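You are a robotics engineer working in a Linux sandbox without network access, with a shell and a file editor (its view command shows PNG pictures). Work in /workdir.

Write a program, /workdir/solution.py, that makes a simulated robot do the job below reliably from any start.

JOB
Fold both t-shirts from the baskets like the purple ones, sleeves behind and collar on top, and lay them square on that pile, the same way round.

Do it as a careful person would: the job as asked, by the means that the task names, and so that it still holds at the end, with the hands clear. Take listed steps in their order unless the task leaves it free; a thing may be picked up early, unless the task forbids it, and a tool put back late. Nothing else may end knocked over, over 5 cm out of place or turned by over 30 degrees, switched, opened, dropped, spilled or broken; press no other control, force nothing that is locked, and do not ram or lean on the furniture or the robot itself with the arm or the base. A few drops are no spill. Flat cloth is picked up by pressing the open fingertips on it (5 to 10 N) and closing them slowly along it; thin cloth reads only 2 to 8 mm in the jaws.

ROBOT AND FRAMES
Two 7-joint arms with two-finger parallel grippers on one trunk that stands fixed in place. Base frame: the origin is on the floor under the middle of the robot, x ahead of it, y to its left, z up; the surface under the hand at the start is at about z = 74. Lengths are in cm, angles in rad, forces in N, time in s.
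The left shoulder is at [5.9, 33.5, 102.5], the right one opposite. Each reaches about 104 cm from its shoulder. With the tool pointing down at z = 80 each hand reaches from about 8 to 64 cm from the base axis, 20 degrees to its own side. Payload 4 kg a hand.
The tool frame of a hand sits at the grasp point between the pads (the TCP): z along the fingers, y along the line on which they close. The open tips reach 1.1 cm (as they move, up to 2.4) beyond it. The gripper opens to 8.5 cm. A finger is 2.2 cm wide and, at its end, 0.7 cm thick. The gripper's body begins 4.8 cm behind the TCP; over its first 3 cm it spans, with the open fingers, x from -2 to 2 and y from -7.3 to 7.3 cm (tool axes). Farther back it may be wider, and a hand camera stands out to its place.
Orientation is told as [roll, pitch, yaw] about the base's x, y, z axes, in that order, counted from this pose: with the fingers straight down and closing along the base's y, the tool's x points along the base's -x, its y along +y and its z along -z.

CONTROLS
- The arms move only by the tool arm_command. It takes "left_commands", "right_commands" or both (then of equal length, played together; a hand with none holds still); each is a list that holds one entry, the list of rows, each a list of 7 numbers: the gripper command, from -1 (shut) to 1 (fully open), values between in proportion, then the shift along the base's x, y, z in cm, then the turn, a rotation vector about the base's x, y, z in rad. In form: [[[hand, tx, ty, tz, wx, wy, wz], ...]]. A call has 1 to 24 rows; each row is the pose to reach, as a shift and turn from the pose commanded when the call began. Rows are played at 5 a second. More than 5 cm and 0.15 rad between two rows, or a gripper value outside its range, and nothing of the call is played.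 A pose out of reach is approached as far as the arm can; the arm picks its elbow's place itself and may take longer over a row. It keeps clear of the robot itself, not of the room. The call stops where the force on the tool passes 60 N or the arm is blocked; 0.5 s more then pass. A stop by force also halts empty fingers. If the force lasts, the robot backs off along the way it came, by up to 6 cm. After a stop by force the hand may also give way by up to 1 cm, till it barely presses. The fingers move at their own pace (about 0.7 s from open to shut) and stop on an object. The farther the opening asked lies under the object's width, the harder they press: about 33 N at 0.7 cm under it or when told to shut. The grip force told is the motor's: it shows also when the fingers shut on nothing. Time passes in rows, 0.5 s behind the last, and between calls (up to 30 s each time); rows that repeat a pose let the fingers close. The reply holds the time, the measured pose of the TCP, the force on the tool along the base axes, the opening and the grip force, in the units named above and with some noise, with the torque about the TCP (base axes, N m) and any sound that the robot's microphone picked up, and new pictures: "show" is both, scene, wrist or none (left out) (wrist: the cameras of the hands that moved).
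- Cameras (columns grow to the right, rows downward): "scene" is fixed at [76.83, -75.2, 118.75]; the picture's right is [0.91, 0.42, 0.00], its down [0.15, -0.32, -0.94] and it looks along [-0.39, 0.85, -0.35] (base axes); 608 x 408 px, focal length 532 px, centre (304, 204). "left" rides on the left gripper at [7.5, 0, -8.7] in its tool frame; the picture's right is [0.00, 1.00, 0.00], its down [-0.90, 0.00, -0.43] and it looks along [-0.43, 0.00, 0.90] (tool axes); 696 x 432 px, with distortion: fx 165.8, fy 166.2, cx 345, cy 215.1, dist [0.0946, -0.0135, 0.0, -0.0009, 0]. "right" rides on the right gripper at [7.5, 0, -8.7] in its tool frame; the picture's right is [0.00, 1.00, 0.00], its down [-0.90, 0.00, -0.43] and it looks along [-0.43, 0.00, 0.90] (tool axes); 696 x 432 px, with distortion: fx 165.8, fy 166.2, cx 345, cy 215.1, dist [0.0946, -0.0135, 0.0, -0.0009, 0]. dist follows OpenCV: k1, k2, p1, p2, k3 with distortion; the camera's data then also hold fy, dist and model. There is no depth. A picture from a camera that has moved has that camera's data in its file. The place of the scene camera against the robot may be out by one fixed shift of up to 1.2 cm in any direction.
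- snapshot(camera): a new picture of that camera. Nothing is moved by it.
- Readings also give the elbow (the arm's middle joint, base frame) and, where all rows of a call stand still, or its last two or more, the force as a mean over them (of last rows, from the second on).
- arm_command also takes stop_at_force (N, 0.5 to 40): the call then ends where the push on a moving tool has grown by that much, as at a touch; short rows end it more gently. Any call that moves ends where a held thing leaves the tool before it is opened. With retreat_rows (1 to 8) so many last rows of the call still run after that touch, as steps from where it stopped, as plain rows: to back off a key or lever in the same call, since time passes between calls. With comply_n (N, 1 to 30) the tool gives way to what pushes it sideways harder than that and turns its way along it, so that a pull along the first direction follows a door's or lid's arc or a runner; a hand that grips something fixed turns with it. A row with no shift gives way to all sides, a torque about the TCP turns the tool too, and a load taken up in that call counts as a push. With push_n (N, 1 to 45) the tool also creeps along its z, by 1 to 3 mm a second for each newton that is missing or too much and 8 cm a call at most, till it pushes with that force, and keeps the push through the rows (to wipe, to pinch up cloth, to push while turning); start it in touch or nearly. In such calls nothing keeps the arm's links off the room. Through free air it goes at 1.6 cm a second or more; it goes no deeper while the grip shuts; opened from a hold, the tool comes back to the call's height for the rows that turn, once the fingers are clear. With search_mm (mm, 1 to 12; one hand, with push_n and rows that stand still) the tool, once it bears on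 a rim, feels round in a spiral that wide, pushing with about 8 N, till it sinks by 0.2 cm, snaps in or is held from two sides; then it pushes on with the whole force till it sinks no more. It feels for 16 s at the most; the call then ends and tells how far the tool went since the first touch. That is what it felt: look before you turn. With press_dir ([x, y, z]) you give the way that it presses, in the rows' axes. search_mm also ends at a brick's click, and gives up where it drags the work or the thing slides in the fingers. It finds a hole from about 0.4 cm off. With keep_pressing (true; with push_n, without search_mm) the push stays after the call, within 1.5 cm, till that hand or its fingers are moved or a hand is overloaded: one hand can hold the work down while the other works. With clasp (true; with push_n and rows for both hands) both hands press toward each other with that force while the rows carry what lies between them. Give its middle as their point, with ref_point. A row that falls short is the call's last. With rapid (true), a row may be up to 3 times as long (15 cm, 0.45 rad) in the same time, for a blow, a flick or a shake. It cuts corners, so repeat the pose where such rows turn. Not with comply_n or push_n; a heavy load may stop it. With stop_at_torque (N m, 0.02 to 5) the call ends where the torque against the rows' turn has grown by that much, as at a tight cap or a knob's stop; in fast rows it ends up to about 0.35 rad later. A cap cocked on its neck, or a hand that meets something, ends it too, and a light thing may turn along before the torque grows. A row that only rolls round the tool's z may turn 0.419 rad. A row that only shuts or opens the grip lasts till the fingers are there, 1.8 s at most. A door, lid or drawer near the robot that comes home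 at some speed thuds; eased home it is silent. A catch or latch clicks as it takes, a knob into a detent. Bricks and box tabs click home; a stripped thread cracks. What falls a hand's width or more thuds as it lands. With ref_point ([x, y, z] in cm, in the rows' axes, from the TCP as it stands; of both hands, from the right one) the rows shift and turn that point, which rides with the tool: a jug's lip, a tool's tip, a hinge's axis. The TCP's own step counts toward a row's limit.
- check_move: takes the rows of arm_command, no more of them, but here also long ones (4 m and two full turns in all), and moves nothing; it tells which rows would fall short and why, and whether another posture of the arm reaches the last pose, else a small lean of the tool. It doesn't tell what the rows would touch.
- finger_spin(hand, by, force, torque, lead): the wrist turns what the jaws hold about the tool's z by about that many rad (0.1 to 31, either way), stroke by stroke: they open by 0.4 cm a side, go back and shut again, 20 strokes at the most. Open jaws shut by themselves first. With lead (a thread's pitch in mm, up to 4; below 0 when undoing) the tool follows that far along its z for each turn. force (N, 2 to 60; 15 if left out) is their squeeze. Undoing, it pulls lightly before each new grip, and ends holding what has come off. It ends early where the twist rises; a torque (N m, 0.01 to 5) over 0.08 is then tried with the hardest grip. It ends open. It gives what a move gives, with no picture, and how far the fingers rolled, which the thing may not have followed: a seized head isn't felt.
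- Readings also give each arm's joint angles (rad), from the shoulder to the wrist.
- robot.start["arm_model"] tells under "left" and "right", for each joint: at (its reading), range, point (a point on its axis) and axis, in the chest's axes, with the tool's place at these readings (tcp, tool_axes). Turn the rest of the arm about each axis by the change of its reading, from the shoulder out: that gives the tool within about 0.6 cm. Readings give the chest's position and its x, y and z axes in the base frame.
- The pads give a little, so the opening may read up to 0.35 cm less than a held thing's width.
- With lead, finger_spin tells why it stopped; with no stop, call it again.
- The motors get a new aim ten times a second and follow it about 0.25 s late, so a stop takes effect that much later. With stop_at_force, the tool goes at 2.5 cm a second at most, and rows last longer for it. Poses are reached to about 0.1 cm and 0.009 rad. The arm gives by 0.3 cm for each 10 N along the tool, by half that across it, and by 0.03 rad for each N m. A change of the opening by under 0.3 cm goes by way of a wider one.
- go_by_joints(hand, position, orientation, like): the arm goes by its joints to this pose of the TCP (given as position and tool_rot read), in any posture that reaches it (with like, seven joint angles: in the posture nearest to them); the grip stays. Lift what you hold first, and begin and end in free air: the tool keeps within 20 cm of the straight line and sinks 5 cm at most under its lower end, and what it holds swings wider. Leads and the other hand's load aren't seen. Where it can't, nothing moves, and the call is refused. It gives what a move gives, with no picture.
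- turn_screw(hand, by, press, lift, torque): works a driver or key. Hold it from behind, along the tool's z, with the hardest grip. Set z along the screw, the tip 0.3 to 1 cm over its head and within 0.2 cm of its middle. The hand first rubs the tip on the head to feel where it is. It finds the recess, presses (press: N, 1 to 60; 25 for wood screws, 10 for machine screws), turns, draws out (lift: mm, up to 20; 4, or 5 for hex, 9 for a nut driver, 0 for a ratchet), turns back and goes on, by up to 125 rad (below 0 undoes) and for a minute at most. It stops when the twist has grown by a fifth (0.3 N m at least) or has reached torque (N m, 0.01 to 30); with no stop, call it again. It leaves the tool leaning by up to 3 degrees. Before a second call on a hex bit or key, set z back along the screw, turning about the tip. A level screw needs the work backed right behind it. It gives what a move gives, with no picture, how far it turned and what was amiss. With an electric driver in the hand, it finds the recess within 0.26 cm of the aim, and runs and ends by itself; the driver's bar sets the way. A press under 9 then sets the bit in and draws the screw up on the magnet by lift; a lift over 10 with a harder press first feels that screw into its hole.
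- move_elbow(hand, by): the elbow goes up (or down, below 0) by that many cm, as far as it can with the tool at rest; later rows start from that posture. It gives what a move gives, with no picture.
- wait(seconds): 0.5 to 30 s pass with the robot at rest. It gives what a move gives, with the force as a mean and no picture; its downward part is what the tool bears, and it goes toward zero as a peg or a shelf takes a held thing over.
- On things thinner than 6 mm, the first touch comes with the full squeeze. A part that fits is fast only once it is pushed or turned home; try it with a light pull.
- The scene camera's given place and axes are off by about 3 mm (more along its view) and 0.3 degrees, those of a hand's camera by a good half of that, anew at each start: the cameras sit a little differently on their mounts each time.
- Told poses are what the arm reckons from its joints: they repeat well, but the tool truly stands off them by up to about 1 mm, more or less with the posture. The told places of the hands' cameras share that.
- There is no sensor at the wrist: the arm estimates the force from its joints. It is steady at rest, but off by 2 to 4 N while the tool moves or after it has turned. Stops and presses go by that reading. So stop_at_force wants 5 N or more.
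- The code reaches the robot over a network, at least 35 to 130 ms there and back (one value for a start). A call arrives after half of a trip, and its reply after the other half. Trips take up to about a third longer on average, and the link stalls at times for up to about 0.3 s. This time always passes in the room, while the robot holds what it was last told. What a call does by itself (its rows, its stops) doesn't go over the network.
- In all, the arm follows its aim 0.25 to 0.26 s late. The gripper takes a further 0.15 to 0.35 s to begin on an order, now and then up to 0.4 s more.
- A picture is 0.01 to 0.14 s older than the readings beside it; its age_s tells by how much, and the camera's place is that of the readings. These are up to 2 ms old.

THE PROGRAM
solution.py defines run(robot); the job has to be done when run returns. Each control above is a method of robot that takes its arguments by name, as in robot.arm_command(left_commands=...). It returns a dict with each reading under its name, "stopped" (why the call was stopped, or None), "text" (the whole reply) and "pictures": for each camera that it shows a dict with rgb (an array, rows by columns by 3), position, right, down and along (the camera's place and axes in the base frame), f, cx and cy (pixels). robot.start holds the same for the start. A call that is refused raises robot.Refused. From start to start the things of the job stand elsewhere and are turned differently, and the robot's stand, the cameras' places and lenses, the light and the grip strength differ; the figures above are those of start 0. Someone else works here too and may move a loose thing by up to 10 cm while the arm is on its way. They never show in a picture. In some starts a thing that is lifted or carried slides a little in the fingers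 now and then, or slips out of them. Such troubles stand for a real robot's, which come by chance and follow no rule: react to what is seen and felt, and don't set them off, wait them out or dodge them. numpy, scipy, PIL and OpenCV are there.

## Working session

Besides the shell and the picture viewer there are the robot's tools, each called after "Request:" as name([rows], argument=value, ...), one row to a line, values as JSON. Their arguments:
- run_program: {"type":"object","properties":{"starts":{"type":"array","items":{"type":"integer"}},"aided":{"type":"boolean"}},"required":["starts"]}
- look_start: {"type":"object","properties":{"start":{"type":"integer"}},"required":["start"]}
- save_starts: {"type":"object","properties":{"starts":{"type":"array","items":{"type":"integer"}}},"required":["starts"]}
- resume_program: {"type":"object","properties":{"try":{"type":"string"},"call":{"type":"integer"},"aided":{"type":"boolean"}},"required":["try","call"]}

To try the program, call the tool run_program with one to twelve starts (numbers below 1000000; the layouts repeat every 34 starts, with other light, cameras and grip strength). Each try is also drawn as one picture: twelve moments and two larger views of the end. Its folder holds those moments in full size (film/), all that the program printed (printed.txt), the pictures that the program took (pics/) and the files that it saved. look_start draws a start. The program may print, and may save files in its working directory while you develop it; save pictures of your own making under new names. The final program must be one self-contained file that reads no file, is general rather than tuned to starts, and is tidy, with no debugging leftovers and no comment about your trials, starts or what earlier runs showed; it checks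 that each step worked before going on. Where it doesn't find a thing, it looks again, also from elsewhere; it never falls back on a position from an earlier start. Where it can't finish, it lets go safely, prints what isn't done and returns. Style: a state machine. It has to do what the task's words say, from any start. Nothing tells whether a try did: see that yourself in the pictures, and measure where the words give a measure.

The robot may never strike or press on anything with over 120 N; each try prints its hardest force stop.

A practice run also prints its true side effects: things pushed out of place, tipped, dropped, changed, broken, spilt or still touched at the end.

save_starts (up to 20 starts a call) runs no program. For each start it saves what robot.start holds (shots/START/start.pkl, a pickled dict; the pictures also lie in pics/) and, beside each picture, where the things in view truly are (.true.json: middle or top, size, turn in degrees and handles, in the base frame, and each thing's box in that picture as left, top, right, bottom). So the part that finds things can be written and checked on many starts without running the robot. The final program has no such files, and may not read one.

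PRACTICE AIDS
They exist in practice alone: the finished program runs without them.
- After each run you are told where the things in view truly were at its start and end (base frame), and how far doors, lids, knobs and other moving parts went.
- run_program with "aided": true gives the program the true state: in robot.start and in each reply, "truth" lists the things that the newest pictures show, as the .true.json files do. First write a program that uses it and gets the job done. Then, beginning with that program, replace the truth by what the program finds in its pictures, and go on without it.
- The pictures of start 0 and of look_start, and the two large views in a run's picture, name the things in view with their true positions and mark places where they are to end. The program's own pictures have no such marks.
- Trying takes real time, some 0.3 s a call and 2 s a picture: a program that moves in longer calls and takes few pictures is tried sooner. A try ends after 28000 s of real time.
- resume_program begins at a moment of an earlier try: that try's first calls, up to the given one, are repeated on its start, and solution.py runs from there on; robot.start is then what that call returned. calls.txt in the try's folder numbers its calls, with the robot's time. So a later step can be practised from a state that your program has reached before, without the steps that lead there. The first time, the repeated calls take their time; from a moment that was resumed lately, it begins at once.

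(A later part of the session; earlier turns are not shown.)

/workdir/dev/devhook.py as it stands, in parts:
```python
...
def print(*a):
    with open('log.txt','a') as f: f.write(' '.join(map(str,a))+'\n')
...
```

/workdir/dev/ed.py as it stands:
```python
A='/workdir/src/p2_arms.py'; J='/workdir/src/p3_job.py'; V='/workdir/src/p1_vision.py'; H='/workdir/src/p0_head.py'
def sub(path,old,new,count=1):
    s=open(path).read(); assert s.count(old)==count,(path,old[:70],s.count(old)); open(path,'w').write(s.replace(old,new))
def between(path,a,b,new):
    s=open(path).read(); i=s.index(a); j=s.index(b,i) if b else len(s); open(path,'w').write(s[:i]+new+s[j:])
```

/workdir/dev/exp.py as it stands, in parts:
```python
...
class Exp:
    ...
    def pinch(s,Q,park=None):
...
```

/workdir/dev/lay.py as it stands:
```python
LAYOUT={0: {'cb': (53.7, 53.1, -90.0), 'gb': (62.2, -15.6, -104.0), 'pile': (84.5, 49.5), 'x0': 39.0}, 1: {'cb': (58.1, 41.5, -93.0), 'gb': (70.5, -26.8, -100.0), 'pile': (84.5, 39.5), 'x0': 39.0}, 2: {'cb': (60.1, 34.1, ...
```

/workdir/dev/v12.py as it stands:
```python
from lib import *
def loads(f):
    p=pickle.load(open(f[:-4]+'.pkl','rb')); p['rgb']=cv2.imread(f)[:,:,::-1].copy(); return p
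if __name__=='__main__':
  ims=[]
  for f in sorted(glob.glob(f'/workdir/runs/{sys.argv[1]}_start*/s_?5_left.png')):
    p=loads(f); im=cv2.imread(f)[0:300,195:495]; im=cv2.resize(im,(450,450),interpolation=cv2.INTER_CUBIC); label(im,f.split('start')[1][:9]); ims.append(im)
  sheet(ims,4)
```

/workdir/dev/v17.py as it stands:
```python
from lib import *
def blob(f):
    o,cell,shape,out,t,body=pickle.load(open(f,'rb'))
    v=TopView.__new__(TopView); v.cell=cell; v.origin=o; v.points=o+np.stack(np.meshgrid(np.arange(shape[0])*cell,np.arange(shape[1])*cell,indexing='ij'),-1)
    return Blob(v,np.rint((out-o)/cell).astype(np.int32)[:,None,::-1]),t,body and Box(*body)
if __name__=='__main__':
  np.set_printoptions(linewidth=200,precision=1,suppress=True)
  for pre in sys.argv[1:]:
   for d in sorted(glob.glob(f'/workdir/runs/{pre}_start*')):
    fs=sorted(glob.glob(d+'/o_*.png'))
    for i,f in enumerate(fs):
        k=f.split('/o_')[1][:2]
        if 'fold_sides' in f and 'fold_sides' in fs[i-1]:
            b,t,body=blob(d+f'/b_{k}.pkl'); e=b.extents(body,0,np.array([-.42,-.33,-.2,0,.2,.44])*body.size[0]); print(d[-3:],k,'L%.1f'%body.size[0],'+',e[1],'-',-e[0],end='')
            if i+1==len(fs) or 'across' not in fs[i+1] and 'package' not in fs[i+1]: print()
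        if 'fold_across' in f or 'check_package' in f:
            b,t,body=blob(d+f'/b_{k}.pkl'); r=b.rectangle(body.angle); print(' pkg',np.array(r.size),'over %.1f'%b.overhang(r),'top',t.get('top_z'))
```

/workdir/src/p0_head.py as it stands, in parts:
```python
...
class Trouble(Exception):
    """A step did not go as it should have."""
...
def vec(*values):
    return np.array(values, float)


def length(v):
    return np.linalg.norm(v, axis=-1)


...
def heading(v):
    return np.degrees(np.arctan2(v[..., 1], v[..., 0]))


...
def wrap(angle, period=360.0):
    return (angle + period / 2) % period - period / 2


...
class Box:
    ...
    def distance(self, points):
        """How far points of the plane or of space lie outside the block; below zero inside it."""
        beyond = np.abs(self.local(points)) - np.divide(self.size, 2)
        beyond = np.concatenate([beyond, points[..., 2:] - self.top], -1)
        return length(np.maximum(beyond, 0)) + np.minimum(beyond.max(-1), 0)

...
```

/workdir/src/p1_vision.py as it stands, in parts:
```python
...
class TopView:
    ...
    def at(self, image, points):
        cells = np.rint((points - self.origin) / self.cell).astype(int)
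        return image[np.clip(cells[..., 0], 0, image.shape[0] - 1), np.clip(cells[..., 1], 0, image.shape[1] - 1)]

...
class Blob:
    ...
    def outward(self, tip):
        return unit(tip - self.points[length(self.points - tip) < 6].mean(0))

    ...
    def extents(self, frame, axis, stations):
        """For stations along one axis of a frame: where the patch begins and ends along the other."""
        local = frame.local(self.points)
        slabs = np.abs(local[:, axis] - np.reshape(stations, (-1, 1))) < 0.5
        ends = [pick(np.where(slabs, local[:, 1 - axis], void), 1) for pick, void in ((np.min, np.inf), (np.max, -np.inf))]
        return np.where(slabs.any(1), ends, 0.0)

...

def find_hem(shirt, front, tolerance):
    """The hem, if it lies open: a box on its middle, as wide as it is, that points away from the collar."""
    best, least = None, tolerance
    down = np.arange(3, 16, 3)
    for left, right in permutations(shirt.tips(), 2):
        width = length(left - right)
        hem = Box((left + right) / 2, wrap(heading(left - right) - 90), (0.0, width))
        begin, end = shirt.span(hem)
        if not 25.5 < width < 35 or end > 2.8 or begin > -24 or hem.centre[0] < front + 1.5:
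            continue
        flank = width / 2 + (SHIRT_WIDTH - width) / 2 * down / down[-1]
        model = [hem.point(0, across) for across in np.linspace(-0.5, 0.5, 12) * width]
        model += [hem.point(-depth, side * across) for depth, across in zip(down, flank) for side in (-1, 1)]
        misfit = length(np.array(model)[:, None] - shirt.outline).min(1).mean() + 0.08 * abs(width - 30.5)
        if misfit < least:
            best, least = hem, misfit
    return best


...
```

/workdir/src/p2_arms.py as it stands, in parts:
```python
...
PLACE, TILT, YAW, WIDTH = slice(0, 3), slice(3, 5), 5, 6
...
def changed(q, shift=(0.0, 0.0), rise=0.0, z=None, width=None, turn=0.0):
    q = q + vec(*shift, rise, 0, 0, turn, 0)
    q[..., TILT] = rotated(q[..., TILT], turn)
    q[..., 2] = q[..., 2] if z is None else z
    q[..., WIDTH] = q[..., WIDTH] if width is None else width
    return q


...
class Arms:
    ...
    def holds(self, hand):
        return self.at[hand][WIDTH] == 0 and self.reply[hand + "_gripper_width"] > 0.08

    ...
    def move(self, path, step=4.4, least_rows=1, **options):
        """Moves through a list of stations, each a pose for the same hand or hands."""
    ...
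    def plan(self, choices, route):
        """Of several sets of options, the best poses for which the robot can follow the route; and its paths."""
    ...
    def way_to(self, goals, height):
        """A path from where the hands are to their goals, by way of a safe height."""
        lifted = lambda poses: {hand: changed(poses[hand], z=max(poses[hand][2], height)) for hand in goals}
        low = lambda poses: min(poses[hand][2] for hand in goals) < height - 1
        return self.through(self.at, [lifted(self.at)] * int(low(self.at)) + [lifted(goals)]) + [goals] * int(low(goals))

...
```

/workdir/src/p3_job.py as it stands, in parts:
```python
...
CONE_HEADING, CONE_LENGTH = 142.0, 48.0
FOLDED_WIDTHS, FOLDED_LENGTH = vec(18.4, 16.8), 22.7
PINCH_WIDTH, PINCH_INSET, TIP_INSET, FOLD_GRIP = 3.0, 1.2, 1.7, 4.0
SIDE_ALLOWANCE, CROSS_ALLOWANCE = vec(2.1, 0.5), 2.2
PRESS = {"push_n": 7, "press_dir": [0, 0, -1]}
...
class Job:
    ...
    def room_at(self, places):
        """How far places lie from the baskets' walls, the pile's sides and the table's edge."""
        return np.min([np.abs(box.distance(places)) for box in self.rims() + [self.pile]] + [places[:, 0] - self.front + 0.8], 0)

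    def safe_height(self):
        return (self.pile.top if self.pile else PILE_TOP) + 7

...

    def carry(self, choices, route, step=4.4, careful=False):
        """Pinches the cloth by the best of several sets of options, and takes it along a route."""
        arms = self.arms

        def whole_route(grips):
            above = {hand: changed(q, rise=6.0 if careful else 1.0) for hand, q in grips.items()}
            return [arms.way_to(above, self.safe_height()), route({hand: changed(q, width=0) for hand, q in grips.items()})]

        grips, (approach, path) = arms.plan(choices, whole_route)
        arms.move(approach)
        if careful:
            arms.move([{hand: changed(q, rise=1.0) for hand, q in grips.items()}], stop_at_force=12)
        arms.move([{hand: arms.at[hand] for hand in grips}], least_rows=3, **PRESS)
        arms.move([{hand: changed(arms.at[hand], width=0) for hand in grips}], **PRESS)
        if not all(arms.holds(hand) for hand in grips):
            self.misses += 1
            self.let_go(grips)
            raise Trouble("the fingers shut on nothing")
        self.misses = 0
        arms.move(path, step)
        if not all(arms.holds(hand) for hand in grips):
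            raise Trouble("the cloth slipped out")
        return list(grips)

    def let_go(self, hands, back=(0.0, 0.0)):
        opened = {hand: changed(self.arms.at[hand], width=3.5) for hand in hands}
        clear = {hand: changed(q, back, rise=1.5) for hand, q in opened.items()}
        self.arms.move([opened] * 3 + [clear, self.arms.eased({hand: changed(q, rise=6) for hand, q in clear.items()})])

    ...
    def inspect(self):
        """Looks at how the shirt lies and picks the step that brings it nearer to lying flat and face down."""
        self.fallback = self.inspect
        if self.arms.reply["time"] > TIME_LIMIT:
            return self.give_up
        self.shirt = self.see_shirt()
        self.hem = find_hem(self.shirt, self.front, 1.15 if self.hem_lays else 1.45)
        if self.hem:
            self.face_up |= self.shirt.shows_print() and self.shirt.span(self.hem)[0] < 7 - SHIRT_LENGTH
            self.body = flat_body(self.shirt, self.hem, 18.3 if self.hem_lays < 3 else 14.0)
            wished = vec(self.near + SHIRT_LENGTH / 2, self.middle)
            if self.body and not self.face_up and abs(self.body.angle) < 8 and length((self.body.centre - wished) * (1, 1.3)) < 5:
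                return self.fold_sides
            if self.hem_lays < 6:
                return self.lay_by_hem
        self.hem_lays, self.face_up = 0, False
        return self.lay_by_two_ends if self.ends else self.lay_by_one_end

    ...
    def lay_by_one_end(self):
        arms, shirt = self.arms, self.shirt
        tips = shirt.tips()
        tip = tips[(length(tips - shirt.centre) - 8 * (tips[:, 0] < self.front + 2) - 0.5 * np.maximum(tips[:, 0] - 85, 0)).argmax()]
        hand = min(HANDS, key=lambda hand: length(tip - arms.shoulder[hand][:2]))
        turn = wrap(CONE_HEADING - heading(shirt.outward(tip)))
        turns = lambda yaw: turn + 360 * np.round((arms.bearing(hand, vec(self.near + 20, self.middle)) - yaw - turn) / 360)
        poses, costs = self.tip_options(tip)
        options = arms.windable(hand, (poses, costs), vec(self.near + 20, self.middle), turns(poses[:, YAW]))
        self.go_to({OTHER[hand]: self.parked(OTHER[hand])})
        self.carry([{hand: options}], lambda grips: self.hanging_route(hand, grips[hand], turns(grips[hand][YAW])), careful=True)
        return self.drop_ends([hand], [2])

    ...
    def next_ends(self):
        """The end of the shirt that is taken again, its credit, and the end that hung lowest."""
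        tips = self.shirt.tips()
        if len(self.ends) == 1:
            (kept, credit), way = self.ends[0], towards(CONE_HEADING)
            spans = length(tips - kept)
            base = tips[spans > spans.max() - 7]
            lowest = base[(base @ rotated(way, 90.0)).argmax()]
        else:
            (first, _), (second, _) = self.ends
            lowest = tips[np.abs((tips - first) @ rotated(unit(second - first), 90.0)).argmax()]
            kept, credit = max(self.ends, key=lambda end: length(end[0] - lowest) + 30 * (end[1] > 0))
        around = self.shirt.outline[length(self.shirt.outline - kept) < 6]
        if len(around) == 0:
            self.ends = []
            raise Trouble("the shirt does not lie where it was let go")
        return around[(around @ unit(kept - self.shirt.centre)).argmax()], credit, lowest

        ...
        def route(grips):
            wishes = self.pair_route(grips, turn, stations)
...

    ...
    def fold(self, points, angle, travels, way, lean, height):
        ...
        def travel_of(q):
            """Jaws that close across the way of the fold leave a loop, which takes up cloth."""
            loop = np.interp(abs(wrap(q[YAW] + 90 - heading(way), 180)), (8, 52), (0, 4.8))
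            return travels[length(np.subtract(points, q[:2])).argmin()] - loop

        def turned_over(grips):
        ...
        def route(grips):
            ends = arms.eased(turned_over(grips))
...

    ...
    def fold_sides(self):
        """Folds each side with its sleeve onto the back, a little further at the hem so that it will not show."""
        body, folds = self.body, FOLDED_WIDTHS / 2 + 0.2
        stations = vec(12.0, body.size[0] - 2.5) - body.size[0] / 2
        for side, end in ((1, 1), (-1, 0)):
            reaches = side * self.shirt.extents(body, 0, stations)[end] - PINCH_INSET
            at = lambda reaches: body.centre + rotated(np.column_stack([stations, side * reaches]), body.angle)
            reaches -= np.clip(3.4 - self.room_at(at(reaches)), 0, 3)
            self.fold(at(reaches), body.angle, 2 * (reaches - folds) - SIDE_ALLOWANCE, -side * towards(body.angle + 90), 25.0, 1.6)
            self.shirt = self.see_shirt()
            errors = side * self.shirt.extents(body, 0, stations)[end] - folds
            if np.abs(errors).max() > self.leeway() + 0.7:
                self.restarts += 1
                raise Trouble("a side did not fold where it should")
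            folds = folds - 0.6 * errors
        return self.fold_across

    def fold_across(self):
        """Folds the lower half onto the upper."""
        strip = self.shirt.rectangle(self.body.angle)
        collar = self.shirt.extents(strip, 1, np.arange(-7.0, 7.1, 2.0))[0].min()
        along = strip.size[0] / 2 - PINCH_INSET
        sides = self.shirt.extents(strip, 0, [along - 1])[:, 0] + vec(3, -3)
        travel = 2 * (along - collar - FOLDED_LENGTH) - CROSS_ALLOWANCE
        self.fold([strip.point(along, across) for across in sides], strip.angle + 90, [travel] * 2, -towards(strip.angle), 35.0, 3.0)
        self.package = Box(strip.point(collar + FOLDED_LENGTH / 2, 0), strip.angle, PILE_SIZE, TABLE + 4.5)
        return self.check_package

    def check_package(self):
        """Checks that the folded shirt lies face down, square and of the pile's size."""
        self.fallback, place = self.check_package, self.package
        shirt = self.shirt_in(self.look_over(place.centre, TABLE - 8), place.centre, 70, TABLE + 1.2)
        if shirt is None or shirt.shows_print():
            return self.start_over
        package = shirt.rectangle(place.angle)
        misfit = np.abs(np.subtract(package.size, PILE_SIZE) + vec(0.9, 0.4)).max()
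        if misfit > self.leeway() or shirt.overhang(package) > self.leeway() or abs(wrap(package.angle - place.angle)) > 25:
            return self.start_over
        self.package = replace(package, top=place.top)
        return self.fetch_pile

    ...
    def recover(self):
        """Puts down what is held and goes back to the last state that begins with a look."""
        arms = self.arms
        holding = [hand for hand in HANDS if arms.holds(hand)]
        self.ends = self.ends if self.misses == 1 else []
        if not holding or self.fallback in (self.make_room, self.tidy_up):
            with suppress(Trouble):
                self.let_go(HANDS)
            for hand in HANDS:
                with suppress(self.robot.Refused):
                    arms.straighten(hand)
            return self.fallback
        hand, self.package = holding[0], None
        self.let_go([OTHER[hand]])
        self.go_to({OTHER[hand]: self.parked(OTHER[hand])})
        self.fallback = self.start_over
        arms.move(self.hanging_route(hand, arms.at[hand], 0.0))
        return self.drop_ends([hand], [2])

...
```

```bash
cd /workdir/dev; cp -r ../src src_020; cat v21.py; python3 v21.py 020; python3 - <<'E'
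from lay import LAYOUT
import numpy as np
for k,L in (LAYOUT.items() if isinstance(LAYOUT,dict) else enumerate(LAYOUT)): print(k,L)
E
```

```text
from v17 import *
from v12 import loads
np.set_printoptions(linewidth=200,precision=1,suppress=True); ims=[]
for d in sorted(glob.glob(f'/workdir/runs/{sys.argv[1]}_start*')):
    lines=open(d+'/log.txt').read().split('\n'); n=0
    for i,l in enumerate(lines):
        if l.startswith('   TRUTH'):
            n+=1; T=eval(l[9:l.index(' PILE')]); c,a,top=eval(l[l.index(' PILE')+6:]); sh=[t for t in T if 'purple' not in t['name']][0]; P=sorted([t for t in T if 'purple' in t['name']],key=lambda t:-t['centre'][2])
            B=Box(np.array(P[0]['centre'][:2]),P[0]['yaw']+90,PILE_SIZE); co=B.local(np.array(sh['corners'])); co=co[np.argsort(heading(co))]
            o=''
            if lines[i-1].startswith('   seen'):
                k=int(lines[i-1].split()[1]); b=blob(d+'/b_%02d.pkl'%k)[0]; r=b.rectangle(B.angle); L=B.local(b.outline); o='seen x %.1f %.1f y %.1f %.1f over %.1f a %.0f'%(L[:,0].min(),L[:,0].max(),L[:,1].min(),L[:,1].max(),b.overhang(r),r.angle-B.angle)
                im=cv2.resize(cv2.imread(glob.glob(d+'/o_%02d*'%k)[0]),(230,230),interpolation=cv2.INTER_CUBIC); label(im,d[-3:]+sh['name'][:2]); 
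                f=sorted(glob.glob(d+'/s_*4_scene.png'))[n-1]; p=loads(f); rr=vec(*B.centre,79)-p['position']; z=rr@p['along']; u=p['cx']+p['f']*(rr@p['right'])/z; v=p['cy']+p['f']*(rr@p['down'])/z; R=int(p['f']*18/z)
                ims.append(np.hstack([im,cv2.resize(cv2.getRectSubPix(cv2.imread(f),(2*R,2*R),(float(u),float(v))),(230,230),interpolation=cv2.INTER_CUBIC)]))
            print(d[-3:],sh['name'][:2],'est-top',B.local(np.array(c)),'%.0f'%(a-B.angle),'bot',B.local(np.array(P[-1]['centre'])),'c',co.ravel(),'hem',B.local(np.array(sh['own_corners'][:2])).ravel(),'neck',B.local(np.array(sh['neck'])),sh['neck'][2],'top',sh['top_z'],o)
sheet(ims,4)
510 ye est-top [-0.4  0.2] 2 bot [1.2 0.5] c [-11.5  -9.3  11.   -8.9   9.9   8.8 -12.4   8.5] hem [ 0.9  9.9  5.  -6.7] neck [11.2 -1. ] 78.3 top 82.7 seen x -13.2 11.4 y -9.9 10.2 over 1.0 a 3
510 or est-top [-0.9  0.3] 2 bot [1.1 0.2] c [-12.5  -8.2  12.5  -7.7   9.3   7.9 -12.5   8.1] hem [ 0.6  5.5  3.2 -6.6] neck [12.  -2.8] 78.3 top 85.6 seen x -13.5 11.2 y -10.6 11.0 over 1.6 a -4
512 ye est-top [-0.1  0. ] 2 bot [1.3 0.5] c [-11.2  -8.9  10.8  -9.    9.   10.8 -12.4   7.7] hem [ 6.3  5.6  5.8 -3.2] neck [10.9  1. ] 78.3 top 82.0 seen x -12.4 12.3 y -9.5 10.8 over 1.0 a 3
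512 or est-top [0.2 0.8] -2 bot [1.2 0.3] c [-11.7  -6.9   9.9  -8.9  10.9   9.4 -10.7   9.4] hem [ 7.2  4.3  5.2 -6.6] neck [10.7  0.8] 78.6 top 84.4 seen x -12.0 10.5 y -9.4 10.4 over 0.6 a -3
514 ye est-top [0.1 0.3] 0 bot [1.  0.4] c [-11.2  -7.9  11.3  -8.   10.   10.2 -10.8   8.8] hem [ 6.7 10.5  6.5 -3.6] neck [11.4  0.8] 78.3 top 81.7 seen x -12.2 12.5 y -9.1 11.3 over 0.6 a 3
514 or est-top [0.1 0.7] -1 bot [1.1 0.5] c [-10.5  -8.3  10.7  -8.7   9.3  10.9 -11.1   9.3] hem [ 7.4  7.3  8.6 -3.1] neck [10. -2.] 78.9 top 84.3 seen x -11.8 10.6 y -9.4 11.3 over 0.9 a 1
516 ye est-top [ 0.2 -0. ] 1 bot [1.  0.1] c [-12.5  -8.4  11.3 -10.2  11.8   9.3 -11.6   8.7] hem [  3.    8.1   3.3 -10.1] neck [12.  -1.4] 76.8 top 82.3 seen x -12.5 12.4 y -10.9 9.7 over 0.7 a 2
517 ye est-top [-0.2  0.4] 2 bot [1.4 0.6] c [-11.   -8.4   9.4 -10.8  11.4   8.1 -11.2   8.7] hem [ 6.4  6.1  6.9 -4.4] neck [11.4 -0.7] 78.2 top 82.1 seen x -11.9 12.3 y -11.0 10.8 over 1.3 a -5
517 or est-top [0.2 0.8] -7 bot [1.3 0.5] c [-11.3  -6.7   9.9  -9.8  11.9   6.7  -9.9   9.5] hem [ 7.8  4.2  7.1 -5.4] neck [10.9 -1.6] 78.6 top 84.8 seen x -11.9 11.5 y -9.7 10.8 over 1.2 a -6
519 ye est-top [0.2 0.4] 0 bot [1.3 0.5] c [-10.7  -9.   10.6  -8.3  10.5   9.4 -11.1   8.8] hem [ 6.9  5.6  7.1 -3.9] neck [11.   0.4] 78.3 top 81.6 seen x -11.9 11.4 y -9.4 11.4 over 0.7 a 2
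519 or est-top [0.  0.7] -2 bot [1.3 0.5] c [-10.7  -7.4  10.2 -10.   10.1   8.3 -10.8   9.4] hem [ 6.1  7.5  7.4 -6.3] neck [10.3 -0.3] 78.7 top 84.4 seen x -11.8 10.3 y -10.2 10.8 over 1.5 a -5
522 ye est-top [0.1 0.4] -2 bot [1.3 0.5] c [-10.   -7.2  11.   -9.3  10.8   9.7 -11.    9.1] hem [ 6.7  7.2  7.6 -4.2] neck [11.8  0.7] 77.9 top 82.0 seen x -11.5 12.1 y -9.3 11.2 over 1.0 a -2
522 or est-top [0.3 0.8] -2 bot [1.2 0.2] c [-10.3  -7.6  11.6  -9.3  10.7   9.4 -10.7   9.7] hem [ 6.1  5.8  7.3 -2.8] neck [11.4 -1.4] 78.4 top 84.7 seen x -11.1 10.4 y -9.3 10.9 over 1.5 a -4
526 ye est-top [-0.2  0.2] -0 bot [1.3 0.7] c [-10.6  -8.5  11.2  -8.9   9.4  10.7 -11.3   8.2] hem [ 5.2  3.9  5.9 -5. ] neck [11.2 -1.3] 78.3 top 82.0 seen x -12.4 11.6 y -9.9 11.0 over 1.0 a 1
526 or est-top [-0.1  0.5] -1 bot [1.2 0.5] c [-11.9  -7.5   9.  -10.   10.9   8.3 -10.3   8.8] hem [ 6.6  4.2  6.3 -4.3] neck [10.6 -2.4] 78.7 top 84.5 seen x -12.3 10.4 y -9.8 9.7 over 0.8 a -3
528 ye est-top [ 0.1 -0.1] 0 bot [1.2 0.4] c [-11.1  -9.8  10.1  -9.2  10.2   8.5 -11.5   9.2] hem [ 5.9  3.7  7.9 -9. ] neck [10.8 -0.4] 78.3 top 81.6 seen x -12.1 11.4 y -11.1 10.1 over 0.6 a -2
528 or est-top [-0.5  0.8] -1 bot [0.7 1. ] c [-13.1  -6.8  11.   -8.1  11.    8.7 -11.   10.1] hem [ 5.4  6.5  2.8 -8.2] neck [10.6 -0.1] 78.6 top 84.6 seen x -13.1 9.9 y -9.5 10.8 over 0.7 a -1
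533 ye est-top [0.  0.7] 0 bot [1.  0.4] c [-11.3  -7.7   8.4  -9.8   9.8   8.9 -10.7   9.1] hem [ 8.2  5.3  8.4 -5.6] neck [ 9.6 -0.1] 78.3 top 81.6 seen x -12.1 11.1 y -9.6 10.6 over 1.0 a -1
533 or est-top [-0.1  0.9] -2 bot [1.  0.4] c [-12.2  -7.4   9.5  -8.1  10.2   8.5 -11.2   9.7] hem [ 7.1  5.1  7.2 -3.3] neck [ 9.9 -1.2] 79.3 top 83.7 seen x -12.3 10.4 y -8.8 10.6 over 0.7 a -4
537 ye est-top [-0.1  0.2] 1 bot [1.2 0.5] c [-11.4  -8.5  10.5  -9.1   9.6  10.6 -11.4   8.3] hem [ 6.8  7.1  5.8 -4.8] neck [11.3  0.6] 78.3 top 81.6 seen x -12.4 11.5 y -9.5 11.2 over 0.4 a 2
537 or est-top [-0.4  0.9] -3 bot [0.9 0.5] c [-13.2  -6.8   9.7  -9.3  10.8   7.4 -11.5  10. ] hem [ 5.9  6.5  3.8 -4.3] neck [10.2 -0.4] 78.7 top 84.0 seen x -13.3 9.4 y -9.4 10.7 over 1.0 a -4
540 ye est-top [-0.7  0.3] -1 bot [1.  0.1] c [-12.8  -7.7   9.8  -7.9  10.5   7.5 -11.5   8.2] hem [ 6.2  5.   4.9 -4.2] neck [10.4 -0.2] 78.3 top 82.0 seen x -13.6 11.1 y -9.0 10.0 over 0.8 a 1
0 {'cb': (53.7, 53.1, -90.0), 'gb': (62.2, -15.6, -104.0), 'pile': (84.5, 49.5), 'x0': 39.0}
1 {'cb': (58.1, 41.5, -93.0), 'gb': (70.5, -26.8, -100.0), 'pile': (84.5, 39.5), 'x0': 39.0}
2 {'cb': (60.1, 34.1, -101.0), 'gb': (60.1, -37.5, -82.0), 'pile': (89.5, 34.5), 'x0': 44.0}
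3 {'cb': (60.5, 36.5, -92.0), 'gb': (68.7, -34.6, -105), 'pile': (89.5, 34.5), 'x0': 44.0}
4 {'cb': (39.6, 34.6, -95.0), 'gb': (49.6, -31.3, -102.0), 'pile': (69.5, 34.5), 'x0': 24.0}
5 {'cb': (51.4, 38.2, -89.0), 'gb': (56.6, -35.5, -89.0), 'pile': (79.5, 34.5), 'x0': 34.0}
6 {'cb': (59.3, 62.0, -87.0), 'gb': (68.5, -5.9, -84.0), 'pile': (89.5, 59.5), 'x0': 44.0}
7 {'cb': (38.8, 71.0, -90.0), 'gb': (35.8, 6.9, -88.0), 'pile': (64.5, 69.5), 'x0': 19.0}
8 {'cb': (60.3, 64.1, -90), 'gb': (71.6, -5.2, -92), 'pile': (89.5, 64.5), 'x0': 44.0}
9 {'cb': (59.0, 33.0, -90.0), 'gb': (69.2, -34.5, -121.0), 'pile': (84.5, 29.5), 'x0': 39.0}
10 {'cb': (61.4, 48.6, -79.0), 'gb': (60.7, -16.8, -77.0), 'pile': (89.5, 49.5), 'x0': 44.0}
11 {'cb': (43.5, 36.1, -90.0), 'gb': (56.9, -31.3, -69), 'pile': (69.5, 34.5), 'x0': 24.0}
12 {'cb': (44.2, 51.6, -98.0), 'gb': (49.9, -18.6, -89.0), 'pile': (74.5, 49.5), 'x0': 29.0}
13 {'cb': (56.8, 60.9, -96.0), 'gb': (66.1, -9.9, -83.0), 'pile': (84.5, 59.5), 'x0': 39.0}
14 {'cb': (56.4, 42.3, -89.0), 'gb': (72.2, -25.1, -110.0), 'pile': (84.5, 39.5), 'x0': 39.0}
15 {'cb': (39.0, 70.8, -91.0), 'gb': (44.2, -2.1, -94.0), 'pile': (64.5, 69.5), 'x0': 19.0}
16 {'cb': (51.0, 59.7, -84.0), 'gb': (60.3, -4.8, -98.0), 'pile': (79.5, 59.5), 'x0': 34.0}
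17 {'cb': (59.8, 56.5, -89.0), 'gb': (81.2, -15.6, -116), 'pile': (89.5, 54.5), 'x0': 44.0}
18 {'cb': (65.3, 51.8, -94.0), 'gb': (85.7, -25.7, -87), 'pile': (94.5, 49.5), 'x0': 49.0}
19 {'cb': (56.1, 60.9, -77.0), 'gb': (69.9, -19.7, -106), 'pile': (84.5, 59.5), 'x0': 39.0}
20 {'cb': (56.8, 41.3, -85.0), 'gb': (70.2, -30.2, -69), 'pile': (84.5, 39.5), 'x0': 39.0}
21 {'cb': (60.5, 44.5, -99.0), 'gb': (80.2, -33.9, -74), 'pile': (89.5, 44.5), 'x0': 44.0}
22 {'cb': (41.9, 37.0, -87.0), 'gb': (48.6, -40.4, -96.0), 'pile': (69.5, 34.5), 'x0': 24.0}
23 {'cb': (38.6, 36.3, -86.0), 'gb': (41.5, -32.2, -95.0), 'pile': (69.5, 34.5), 'x0': 24.0}
24 {'cb': (52.0, 47.9, -87.0), 'gb': (48.3, -25.6, -92.0), 'pile': (79.5, 44.5), 'x0': 34.0}
25 {'cb': (56.9, 40.4, -89.0), 'gb': (74.7, -33.0, -63), 'pile': (84.5, 39.5), 'x0': 39.0}
26 {'cb': (53.0, 63.3, -85.0), 'gb': (53.6, -5.1, -102.0), 'pile': (79.5, 64.5), 'x0': 34.0}
27 {'cb': (60.5, 34.2, -102.0), 'gb': (82.0, -38.9, -118), 'pile': (89.5, 34.5), 'x0': 44.0}
28 {'cb': (52.5, 35.5, -94.0), 'gb': (56.6, -28.3, -111.0), 'pile': (79.5, 34.5), 'x0': 34.0}
29 {'cb': (44.8, 40.1, -90.0), 'gb': (60.0, -38.7, -118), 'pile': (74.5, 39.5), 'x0': 29.0}
30 {'cb': (36.9, 78.6, -81.0), 'gb': (40.2, 9.9, -90.0), 'pile': (64.5, 79.5), 'x0': 19.0}
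31 {'cb': (40.0, 35.1, -86.0), 'gb': (44.3, -38.6, -101.0), 'pile': (69.5, 34.5), 'x0': 24.0}
32 {'cb': (58.9, 55.4, -94.0), 'gb': (72.3, -16.8, -76), 'pile': (89.5, 54.5), 'x0': 44.0}
33 {'cb': (43.2, 34.9, -93.0), 'gb': (47.7, -40.6, -67.0), 'pile': (69.5, 34.5), 'x0': 24.0}
```

```bash
cd /workdir/dev; cat v30.py; python3 v30.py 020; cat t7.py
```

```text
from v17 import *
ims=[]
for d in sorted(glob.glob(f'/workdir/runs/{sys.argv[1]}_start*')):
    fs=sorted(glob.glob(d+'/o_*.png'))
    for i,f in enumerate(fs):
        if 'check_package' in f and 'fold_sides' in fs[i-1]:
            a=cv2.imread(fs[i-1]); a=a[20:220,65:175]; b=cv2.imread(f); b=cv2.copyMakeBorder(b[:,17:127],28,28,0,0,0)
            im=cv2.resize(np.hstack([a,b]),(308,280),interpolation=cv2.INTER_CUBIC); label(im,d[-3:]+' '+f.split('/o_')[1][:2]); ims.append(im)
            k=int(f.split('/o_')[1][:2]); o=''
            for j in (k-3,k-2,k-1,k):
                bl,t,body=blob(d+'/b_%02d.pkl'%j); 
                if j==k-3: body=blob(d+'/b_%02d.pkl'%k)[2]
                if 'own_corners' in t:
                    c=body.local(np.array(t['own_corners'][:2])); c=c[np.argsort(-c[:,1])] if j==k-3 else c[order]
                    if j==k-3: order=np.argsort(-body.local(np.array(t['own_corners'][:2]))[:,1])
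                    o+=' | %5.1f %5.1f, %5.1f %5.1f'%tuple(c.ravel())
            r=bl.rectangle(body.angle); print(d[-3:],'%2d'%k,'L%.1f'%body.size[0],o,'pkg %.1f %.1f'%r.size,'top',t.get('top_z'))
sheet(ims,6)
510 11 L42.2  |  17.3  13.1,  20.3 -13.4 |  17.8   5.3,  20.9 -12.9 |  17.9   5.1,  21.8  -4.6 | -13.4   7.4, -14.2  -3.6 pkg 22.7 18.9 top 80.2
510 25 L40.3  |  16.8  15.4,  17.9 -14.2 |  15.7   1.6,  17.8 -13.7 |  16.5   1.1,  18.7  -2.1 |  -8.3   0.9, -10.1  -2.7 pkg 23.2 19.1 top 79.0
512  7 L43.7  |  20.8  15.1,  21.0 -14.8 |  20.8   2.1,  21.2 -14.3 |  20.8   1.4,  20.9  -5.0 | -17.7   3.5, -16.9  -5.3 pkg 22.0 18.5 top 78.6
512 18 L44.6  |  21.5  14.9,  21.1 -15.8 |  20.7   0.8,  21.1 -15.1 |  21.0  -0.2,  20.8  -4.3 | -17.9   0.6, -16.8  -4.4 pkg 21.9 18.5 top 79.0
514  9 L44.3  |  21.8  15.4,  21.4 -15.4 |  21.5   3.3,  21.3 -15.2 |  21.2   3.0,  21.0  -2.0 | -19.4   4.2, -18.3  -3.0 pkg 22.2 18.6 top 78.1
514 17 L44.1  |  21.2  15.7,  21.3 -15.0 |  20.7   2.6,  21.8 -14.1 |  20.4   2.4,  21.5  -1.7 | -18.3   2.6, -19.4  -1.3 pkg 21.0 19.2 top 77.4
516  7 L43.2  |  20.5  14.0,  20.9 -15.0 |  20.5   2.5,  20.9 -14.1 |  20.9   1.6,  18.8 -10.8 | -13.7   2.4, -14.7  -9.6 pkg 23.1 18.8 top 79.2
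517  7 L43.5  |  20.9  15.7,  21.2 -14.3 |  19.7   2.9,  21.1 -13.6 |  20.0   2.5,  20.9  -3.9 | -18.7   3.6, -19.5  -4.1 pkg 21.2 18.9 top 78.0
517 15 L43.5  |  21.4  15.0,  21.7 -15.4 |  20.8   3.1,  22.0 -14.3 |  20.9   2.2,  21.8  -3.5 | -17.6   1.2, -18.1  -3.4 pkg 21.3 17.8 top 78.1
519  7 L43.5  |  21.6  15.2,  21.0 -14.7 |  21.6   2.8,  21.1 -13.3 |  21.6   2.3,  20.6  -3.0 | -18.8   1.3, -17.9  -5.1 pkg 21.4 19.0 top 78.2
519 20 L43.8  |  20.4  14.7,  21.9 -15.0 |  19.8   7.2,  21.9 -14.9 |  20.2   6.4,  21.7  -1.7 | -17.0   4.8, -17.9  -3.1 pkg 21.4 18.8 top 78.5
522  7 L43.6  |  21.4  15.0,  21.1 -15.5 |  21.1   2.9,  21.3 -14.5 |  21.1   2.2,  21.0  -1.6 | -18.6   2.4, -18.4  -2.8 pkg 20.8 18.7 top 77.5
522 15 L43.2  |  19.2  14.3,  21.5 -15.7 |  19.9   3.0,  21.8 -14.8 |  20.1   2.5,  21.7  -2.3 | -16.2   3.0, -18.2  -2.0 pkg 21.3 18.6 top 77.9
526  7 L43.7  |  21.0  15.8,  21.8 -14.8 |  20.6   1.7,  22.4 -13.6 |  20.8   1.3,  21.8  -2.1 | -17.1   1.7, -16.8  -2.4 pkg 21.5 18.6 top 78.1
526 15 L43.5  |  20.8  15.7,  21.9 -15.3 |  20.3   3.3,  21.7 -15.1 |  20.8   2.0,  21.6  -2.2 | -17.9   2.5, -18.2  -1.5 pkg 21.3 18.2 top 78.0
528  7 L43.3  |  21.0  14.3,  21.5 -15.6 |  20.7   2.9,  21.7 -14.6 |  21.1   3.5,  21.3  -6.6 | -17.0   2.7, -18.4  -8.0 pkg 21.4 19.3 top 78.3
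528 18 L43.8  |  19.9  15.0,  21.7 -15.1 |  19.3   1.5,  22.2 -13.7 |  19.9   1.3,  22.5  -5.6 | -11.9   1.1, -13.2  -7.2 pkg 23.0 18.9 top 79.7
533  9 L43.9  |  22.0  15.2,  21.5 -16.0 |  21.0   2.9,  22.2 -14.4 |  21.2   1.8,  22.0  -2.5 | -19.2   1.6, -19.4  -2.4 pkg 20.8 18.5 top 78.3
533 17 L43.9  |  20.7  15.9,  22.4 -15.7 |  21.0   3.3,  22.3 -15.5 |  20.9   3.2,  22.1  -2.4 | -19.1   3.9, -19.5  -2.0 pkg 21.0 18.5 top 77.6
537 14 L44.0  |  21.8  15.8,  21.7 -15.7 |  21.2   1.7,  21.9 -14.9 |  21.0   0.6,  20.7  -4.0 | -17.7   1.0, -16.2  -2.7 pkg 22.2 18.2 top 79.8
537 22 L43.2  |  21.6  15.2,  21.1 -15.8 |  21.1   1.8,  21.6 -14.7 |  21.0   1.3,  21.1  -2.7 | -17.2   1.5, -16.1  -3.4 pkg 22.6 18.6 top 79.2
540  7 L43.5  |  21.1  15.7,  21.9 -15.0 |  20.9   1.5,  22.2 -13.6 |  21.2   1.5,  21.8  -3.2 | -18.6   0.6, -14.9  -4.0 pkg 21.5 17.2 top 79.4
import sys,glob,pickle,numpy as np
exec(''.join(open(f).read() for f in sorted(glob.glob('/workdir/src/p?_*.py')))); exec(open('/workdir/dev/lay.py').read())
np.set_printoptions(linewidth=200,precision=0,suppress=True)
class R: start=pickle.load(open('/workdir/shots/0/start.pkl','rb'))
def make(n):
    job=Job(R); a=job.arms; L=LAYOUT[n]; job.front,job.wall=L['x0'],L['pile'][1]+19.7; job.pile=Box(vec(*L['pile']),0.,PILE_SIZE,PILE_TOP)
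    cb=Box(vec(*L['cb'][:2]),wrap(L['cb'][2]+90,180),BASKET_SIZE,BASKET_TOP); a.wall,job.near=job.wall,np.clip(30,job.front+2,job.front+6); job.middle=cb.corners()[:,1].min()-24
    job.baskets={'left':cb,'right':Box(vec(job.front+15,min(L['gb'][1],job.middle-38)),0.,BASKET_SIZE,BASKET_TOP)}
    job.package=Box(vec(job.near+11,job.middle),0.,(22,17.6),TABLE+4.5); job.note_obstacles(); return job
if __name__=='__main__':
    job=make(4); a=job.arms; pile=job.pile; leans=np.arange(-35,46,5)
    for h in HANDS:
        low=np.array([job.over_pile(pile,h,-9,pile.top+3.5,l,55) for l in leans]); print(h,a.hindrance(h,low)[1]); print(heading(low[:,TILT]),a.bearing(h,low)[0])
    print(job.stacking(pile))
```

```bash
cd /workdir/dev; cat > /tmp/edA.py <<'E'
import sys; sys.path.insert(0,'/workdir/dev')
from ed import *
between(J,'    def carry(self','    def let_go','''    def pinch(self, grips):
        """Presses the open fingertips on the cloth and shuts them, unless they meet something on the way down."""
        arms = self.arms
        with suppress(Trouble):
            arms.move([{hand: changed(q, rise=1.0) for hand, q in grips.items()}], stop_at_force=12)
        if all(arms.at[hand][2] < q[2] + 2.6 for hand, q in grips.items()):
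            arms.move([{hand: arms.at[hand] for hand in grips}], least_rows=7, **PRESS)
            arms.move([{hand: changed(arms.at[hand], width=0) for hand in grips}], **PRESS)

    def carry(self, choices, route, step=4.4):
        """Takes the cloth by the best of several sets of options along a route; a hand that gets none tries further in."""
        arms = self.arms
        above = lambda grips: {hand: changed(q, rise=5.5) for hand, q in grips.items()}
        shut = lambda grips: {hand: changed(q, width=0) for hand, q in grips.items()}
        grips, (approach, path) = arms.plan(choices, lambda grips: [arms.way_to(above(grips), self.safe_height()), route(shut(grips))])
        arms.move(approach)
        self.pinch(grips)
        for _ in range(2):
            empty = {hand: changed(q, -1.1 * self.shirt.outward(q[:2])) for hand, q in grips.items() if not arms.holds(hand)}
            if empty:
                self.let_go(empty)
                arms.move([above(empty)])
                self.pinch(empty)
                grips.update(empty)
                path = route(shut(grips))
        if not all(arms.holds(hand) for hand in grips):
            self.misses += 1
            self.let_go(grips)
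            raise Trouble("the fingers shut on nothing")
        self.misses = 0
        arms.move(path, step)
        if not all(arms.holds(hand) for hand in grips):
            raise Trouble("the cloth slipped out")
        return list(grips)

''')
sub(J,', careful=True)',')',2)
sub(J,'self.ends = self.ends if self.misses == 1 else []','self.ends = []')
# folds
sub(J,'vec(18.4, 16.8), 22.7','vec(18.4, 16.2), 22.7')
sub(J,'1.2, 1.7, 4.0','1.2, 1.7, 5.0')
sub(J,'''            """Jaws that close across the way of the fold leave a loop, which takes up cloth."""
            loop = np.interp(abs(wrap(q[YAW] + 90 - heading(way), 180)), (8, 52), (0, 4.8))
            return travels[length(np.subtract(points, q[:2])).argmin()] - loop
''','''            """Jaws that close across the way of the fold leave a loop, which takes up cloth; too short a flap springs back."""
            index = length(np.subtract(points, q[:2])).argmin()
            travel = travels[index] - 2 * (q[:2] - points[index]) @ way
            loop = np.interp(abs(wrap(q[YAW] + 90 - heading(way), 180)), (8, 52), (0, 4.8))
            return max(travel - loop, min(travel, SHORTEST_FLAP))
''')
sub(J,'SIDE_ALLOWANCE, CROSS_ALLOWANCE = vec(2.1, 0.5), 2.2','SIDE_ALLOWANCE, CROSS_ALLOWANCE, SHORTEST_FLAP = vec(2.1, 0.5), 2.2, 9.5')
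sub(J,'''            reaches -= np.clip(3.4 - self.room_at(at(reaches)), 0, 3)
''','''            for box in [self.pile, *self.baskets.values()]:
                reaches -= np.clip(3.4 - box.distance(at(reaches)), 0, 6)
''')
sub(J,'errors = side * self.shirt.extents(body, 0, stations)[end] - folds','errors = np.maximum(side * self.shirt.extents(body, 0, stations)[end] - folds, (-np.inf, 0))')
sub(J,'+ vec(3, -3)','+ vec(2.7, -2.7)')
sub(J,'''        self.package = replace(package, top=place.top)
''','''        self.shirt, self.package = shirt, replace(package, top=place.top)
''')
# inspect
sub(J,'abs(self.body.angle) < 8','abs(self.body.angle) < 11')
sub(J,'''        self.hem = find_hem(self.shirt, self.front, 1.15 if self.hem_lays else 1.45)
''','''        laid_at = (self.ends[0][0] + self.ends[-1][0]) / 2 if self.hem_lays and self.ends else None
        self.hem = find_hem(self.shirt, self.front, 1.15 if self.hem_lays else 1.45, laid_at)
''')
sub(V,'def find_hem(shirt, front, tolerance):','def find_hem(shirt, front, tolerance, near=None):')
sub(V,'''hem.centre[0] < front + 1.5:
            continue
''','''hem.centre[0] < front + 1.5:
            continue
        if near is not None and length(hem.centre - near) > 14:
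            continue
''')
E
python3 /tmp/edA.py; grep -n "misses" ../src/p3_job.py; python3 t9.py
```

```text
23:        self.hem_lays = self.misses = self.restarts = 0
217:            self.misses += 1
220:        self.misses = 0
234:        wished = tip - (TIP_INSET + min(self.misses, 4)) * outward
496:                gap = 0.7 if in_touch else 1.3 + 1.2 * (side < 0) + min(self.misses, 3)
504:                self.misses += 1
506:                self.misses = 0
[67. 53. 74.  0.  0.  0.  0.] [67. 25. 74. 18. 15. 40.  0.]
[67. 53. 86.  0.  0.  0.  0.] [67. 25. 86. 21. 18. 40.  0.]
[ 67.  54.  92.   2.  -1. -15.   0.] [60. 28. 92. 23. 18. 25.  0.]
[ 67.  55.  97.   4.  -1. -30.   0.] [53. 32. 97. 26. 18. 10.  0.]
[ 67.  56. 102.   6.  -2. -45.   0.] [ 47.  36. 102.  29.  18.  -5.   0.]
[ 64.  55. 111.  20.   4. -68.   0.] [ 40.  44. 111.  22.  40. -28.   0.]
[ 62.  53. 119.  34.   9. -90.   0.] [ 32.  53. 119.  15.  57. -50.   0.]
[ 62.  53. 112.  31.   8. -90.   0.] [ 32.  53. 112.  15.  57. -50.   0.]
[ 62.  54. 105.  23.   6. -90.   0.] [ 32.  54. 105.  15.  57. -50.   0.]
[ 62.  44.  95.  19.   2. -90.   0.] [ 32.  44.  95.  10.  37. -50.   0.]
[ 62.  35.  86.  15.  -2. -90.   0.] [ 32.  35.  86.   4.  18. -50.   0.]
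[ 62.  25.  76.  10.  -6. -90.   0.] [ 32.  25.  76.  -2.  -1. -50.   0.]
30 25.0 39  | c 49 gap 5.5 hind 5 tilt 59 rows 38 | c 69 gap 5.9 hind 48 tilt 36 rows 39
7 25.0 33  | c 28 gap 5.6 hind 24 tilt 52 rows 38 | c 47 gap 6.0 hind 81 tilt 29 rows 39
26 36.0 24  | c 46 gap 4.2 hind 5 tilt 44 rows 38 | c 60 gap 13.9 hind 30 tilt 35 rows 35
8 46.0 26  | c 114 gap 3.1 hind 5 tilt 57 rows 37 | c 369 gap 9.3 hind 56 tilt 64 rows 35
12 31.0 12  | c 17 gap 6.1 hind 23 tilt 27 rows 36 | c 25 gap 5.9 hind 62 tilt 13 rows 35
4 30.0 -4  | c 31 gap 7.3 hind 5 tilt 30 rows 36 | c 18 gap 5.3 hind 48 tilt 12 rows 34
2 46.0 -6  | c 99 gap 7.8 hind 5 tilt 55 rows 36 | c 151 gap 2.0 hind 7 tilt 45 rows 36
18 51.0 13  | c 120 gap 5.8 hind 5 tilt 68 rows 35 | c 306 gap 4.3 hind 12 tilt 64 rows 34
```

```bash
cd /workdir/runs/020_start540; grep -n "TROUBLE" -B3 log.txt | cut -c1-420 | tail -30; ls | head -50; sed -n 1,60p /workdir/dev/hook.py
```

```text
72-[lay_by_hem] #221 t=513.4 real=3831 | [40.6, 53.7, 111.6] F[-0.9, 0.1, -0.7] w8.52 | [35.5, 21.7, 111.0] F[1.4, -0.8, -0.1] w8.52
73-   grips {'left': [67, 54, 74, 0, 0, 2, 3], 'right': [68, 25, 74, 17, 21, 52, 3]} end {'left': [62, 25, 76, 10, -6, -90, 0], 'right': [32, 25, 76, 7, 6, -40, 0]}
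74-   !! 226 arm_command stopped in row 23 (left hand): the arm was blocked (arm near the other arm); the commanded pose is now the measured one []
75:TROUBLE lay_by_hem Trouble('stopped in row 23 (left hand): the arm was blocked (arm near the other arm); the commanded pose is now the measured one') [[65, 55, 109, 14, 51, -64, 0], [41, 44, 109, 43, 37, -14, 0]]
--
91-[lay_by_hem] #269 t=645.3 real=4564 | [40.5, 53.6, 111.7] F[-2.5, -0.8, -0.9] w8.49 | [35.5, 21.8, 110.8] F[-1.0, -1.8, -0.3] w8.49
92-   grips {'left': [68, 53, 74, 0, 0, 0, 3], 'right': [68, 25, 74, 17, 21, 50, 3]} end {'left': [61, 25, 76, 6, -6, -90, 0], 'right': [33, 25, 76, 7, 6, -40, 0]}
93-   !! 274 arm_command None ["right hand out of reach, approached as far as the arm can: row 21 (row 21: the arm would meet the robot's body; short by 0.7 cm and 0.035 rad)"]
94:TROUBLE lay_by_hem Trouble('a hand fell short of its pose') [[64, 55, 110, 15, 52, -66, 0], [41, 44, 109, 44, 35, -15, 0]]
b_01.pkl
b_02.pkl
b_03.pkl
b_04.pkl
b_05.pkl
b_06.pkl
b_07.pkl
b_08.pkl
b_09.pkl
b_10.pkl
b_11.pkl
b_12.pkl
b_13.pkl
b_14.pkl
b_15.pkl
b_16.pkl
b_17.pkl
b_18.pkl
b_19.pkl
b_20.pkl
b_21.pkl
b_22.pkl
b_23.pkl
b_24.pkl
b_25.pkl
b_26.pkl
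b_27.pkl
b_28.pkl
b_29.pkl
calls.txt
film
film.png
log.txt
o_01_next_shirt.png
o_02_lay_by_one_end.png
o_03_lay_by_two_ends.png
o_04_lay_by_hem.png
o_05_fold_sides.png
o_06_fold_sides.png
o_07_check_package.png
o_08_check_stack.png
o_09_next_shirt.png
o_10_lay_by_one_end.png
o_11_lay_by_two_ends.png
o_12_lay_by_two_ends.png
o_13_lay_by_two_ends.png
o_14_lay_by_hem.png
o_15_recover.png
o_16_lay_by_two_ends.png
o_17_lay_by_two_ends.png

import os, time, traceback, pickle
START=int(os.getcwd().split('start')[-1].split('_')[0]) if 'start' in os.getcwd() else -1
MOCK='mock' in os.getcwd()
T0=time.time()
def log(*a):
    with open('log.txt','a') as f: f.write(' '.join(map(str,a))+'\n')
class Spy:
    def __init__(s,r):
        s.r=r; s.start=r.start; s.Refused=r.Refused; s.truth={}; s.n=0; s.last=r.start; s.keep(r.start); s.rec=[]
    def keep(s,rep):
        if 'left_position' in rep: s.last=rep
        for t in rep.get('truth',[]) or []:
            nm=t['name']
            if 'purple' in nm: nm='pile%d'%(t['centre'][2]>76)
            s.truth[nm]=t
        return rep
    def __getattr__(s,k):
        f=getattr(s.r,k)
        def g(*a,**kw):
            s.n+=1; rep=s.keep(f(*a,**kw))
            s.rec.append((s.n,k,kw,{x:y for x,y in rep.items() if x!='pictures'}))
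            if rep.get('stopped') or 'short' in rep.get('text',''): log('   !!',s.n,k,rep.get('stopped'),[l[:250] for l in rep['text'].split('\n') if 'short' in l])
            return rep
        return g
    def log(s,tag):
        r=s.last; o=f"[{tag}] #{s.n} t={r.get('time')} real={time.time()-T0:.0f}"
        for h in HANDS: o+=f" | {np.round(r[h+'_position'],1).tolist()} F{r[h+'_ft_force']} w{r[h+'_gripper_width']}"
        log(o)
        pickle.dump(s.rec,open('rec.pkl','wb'))
```

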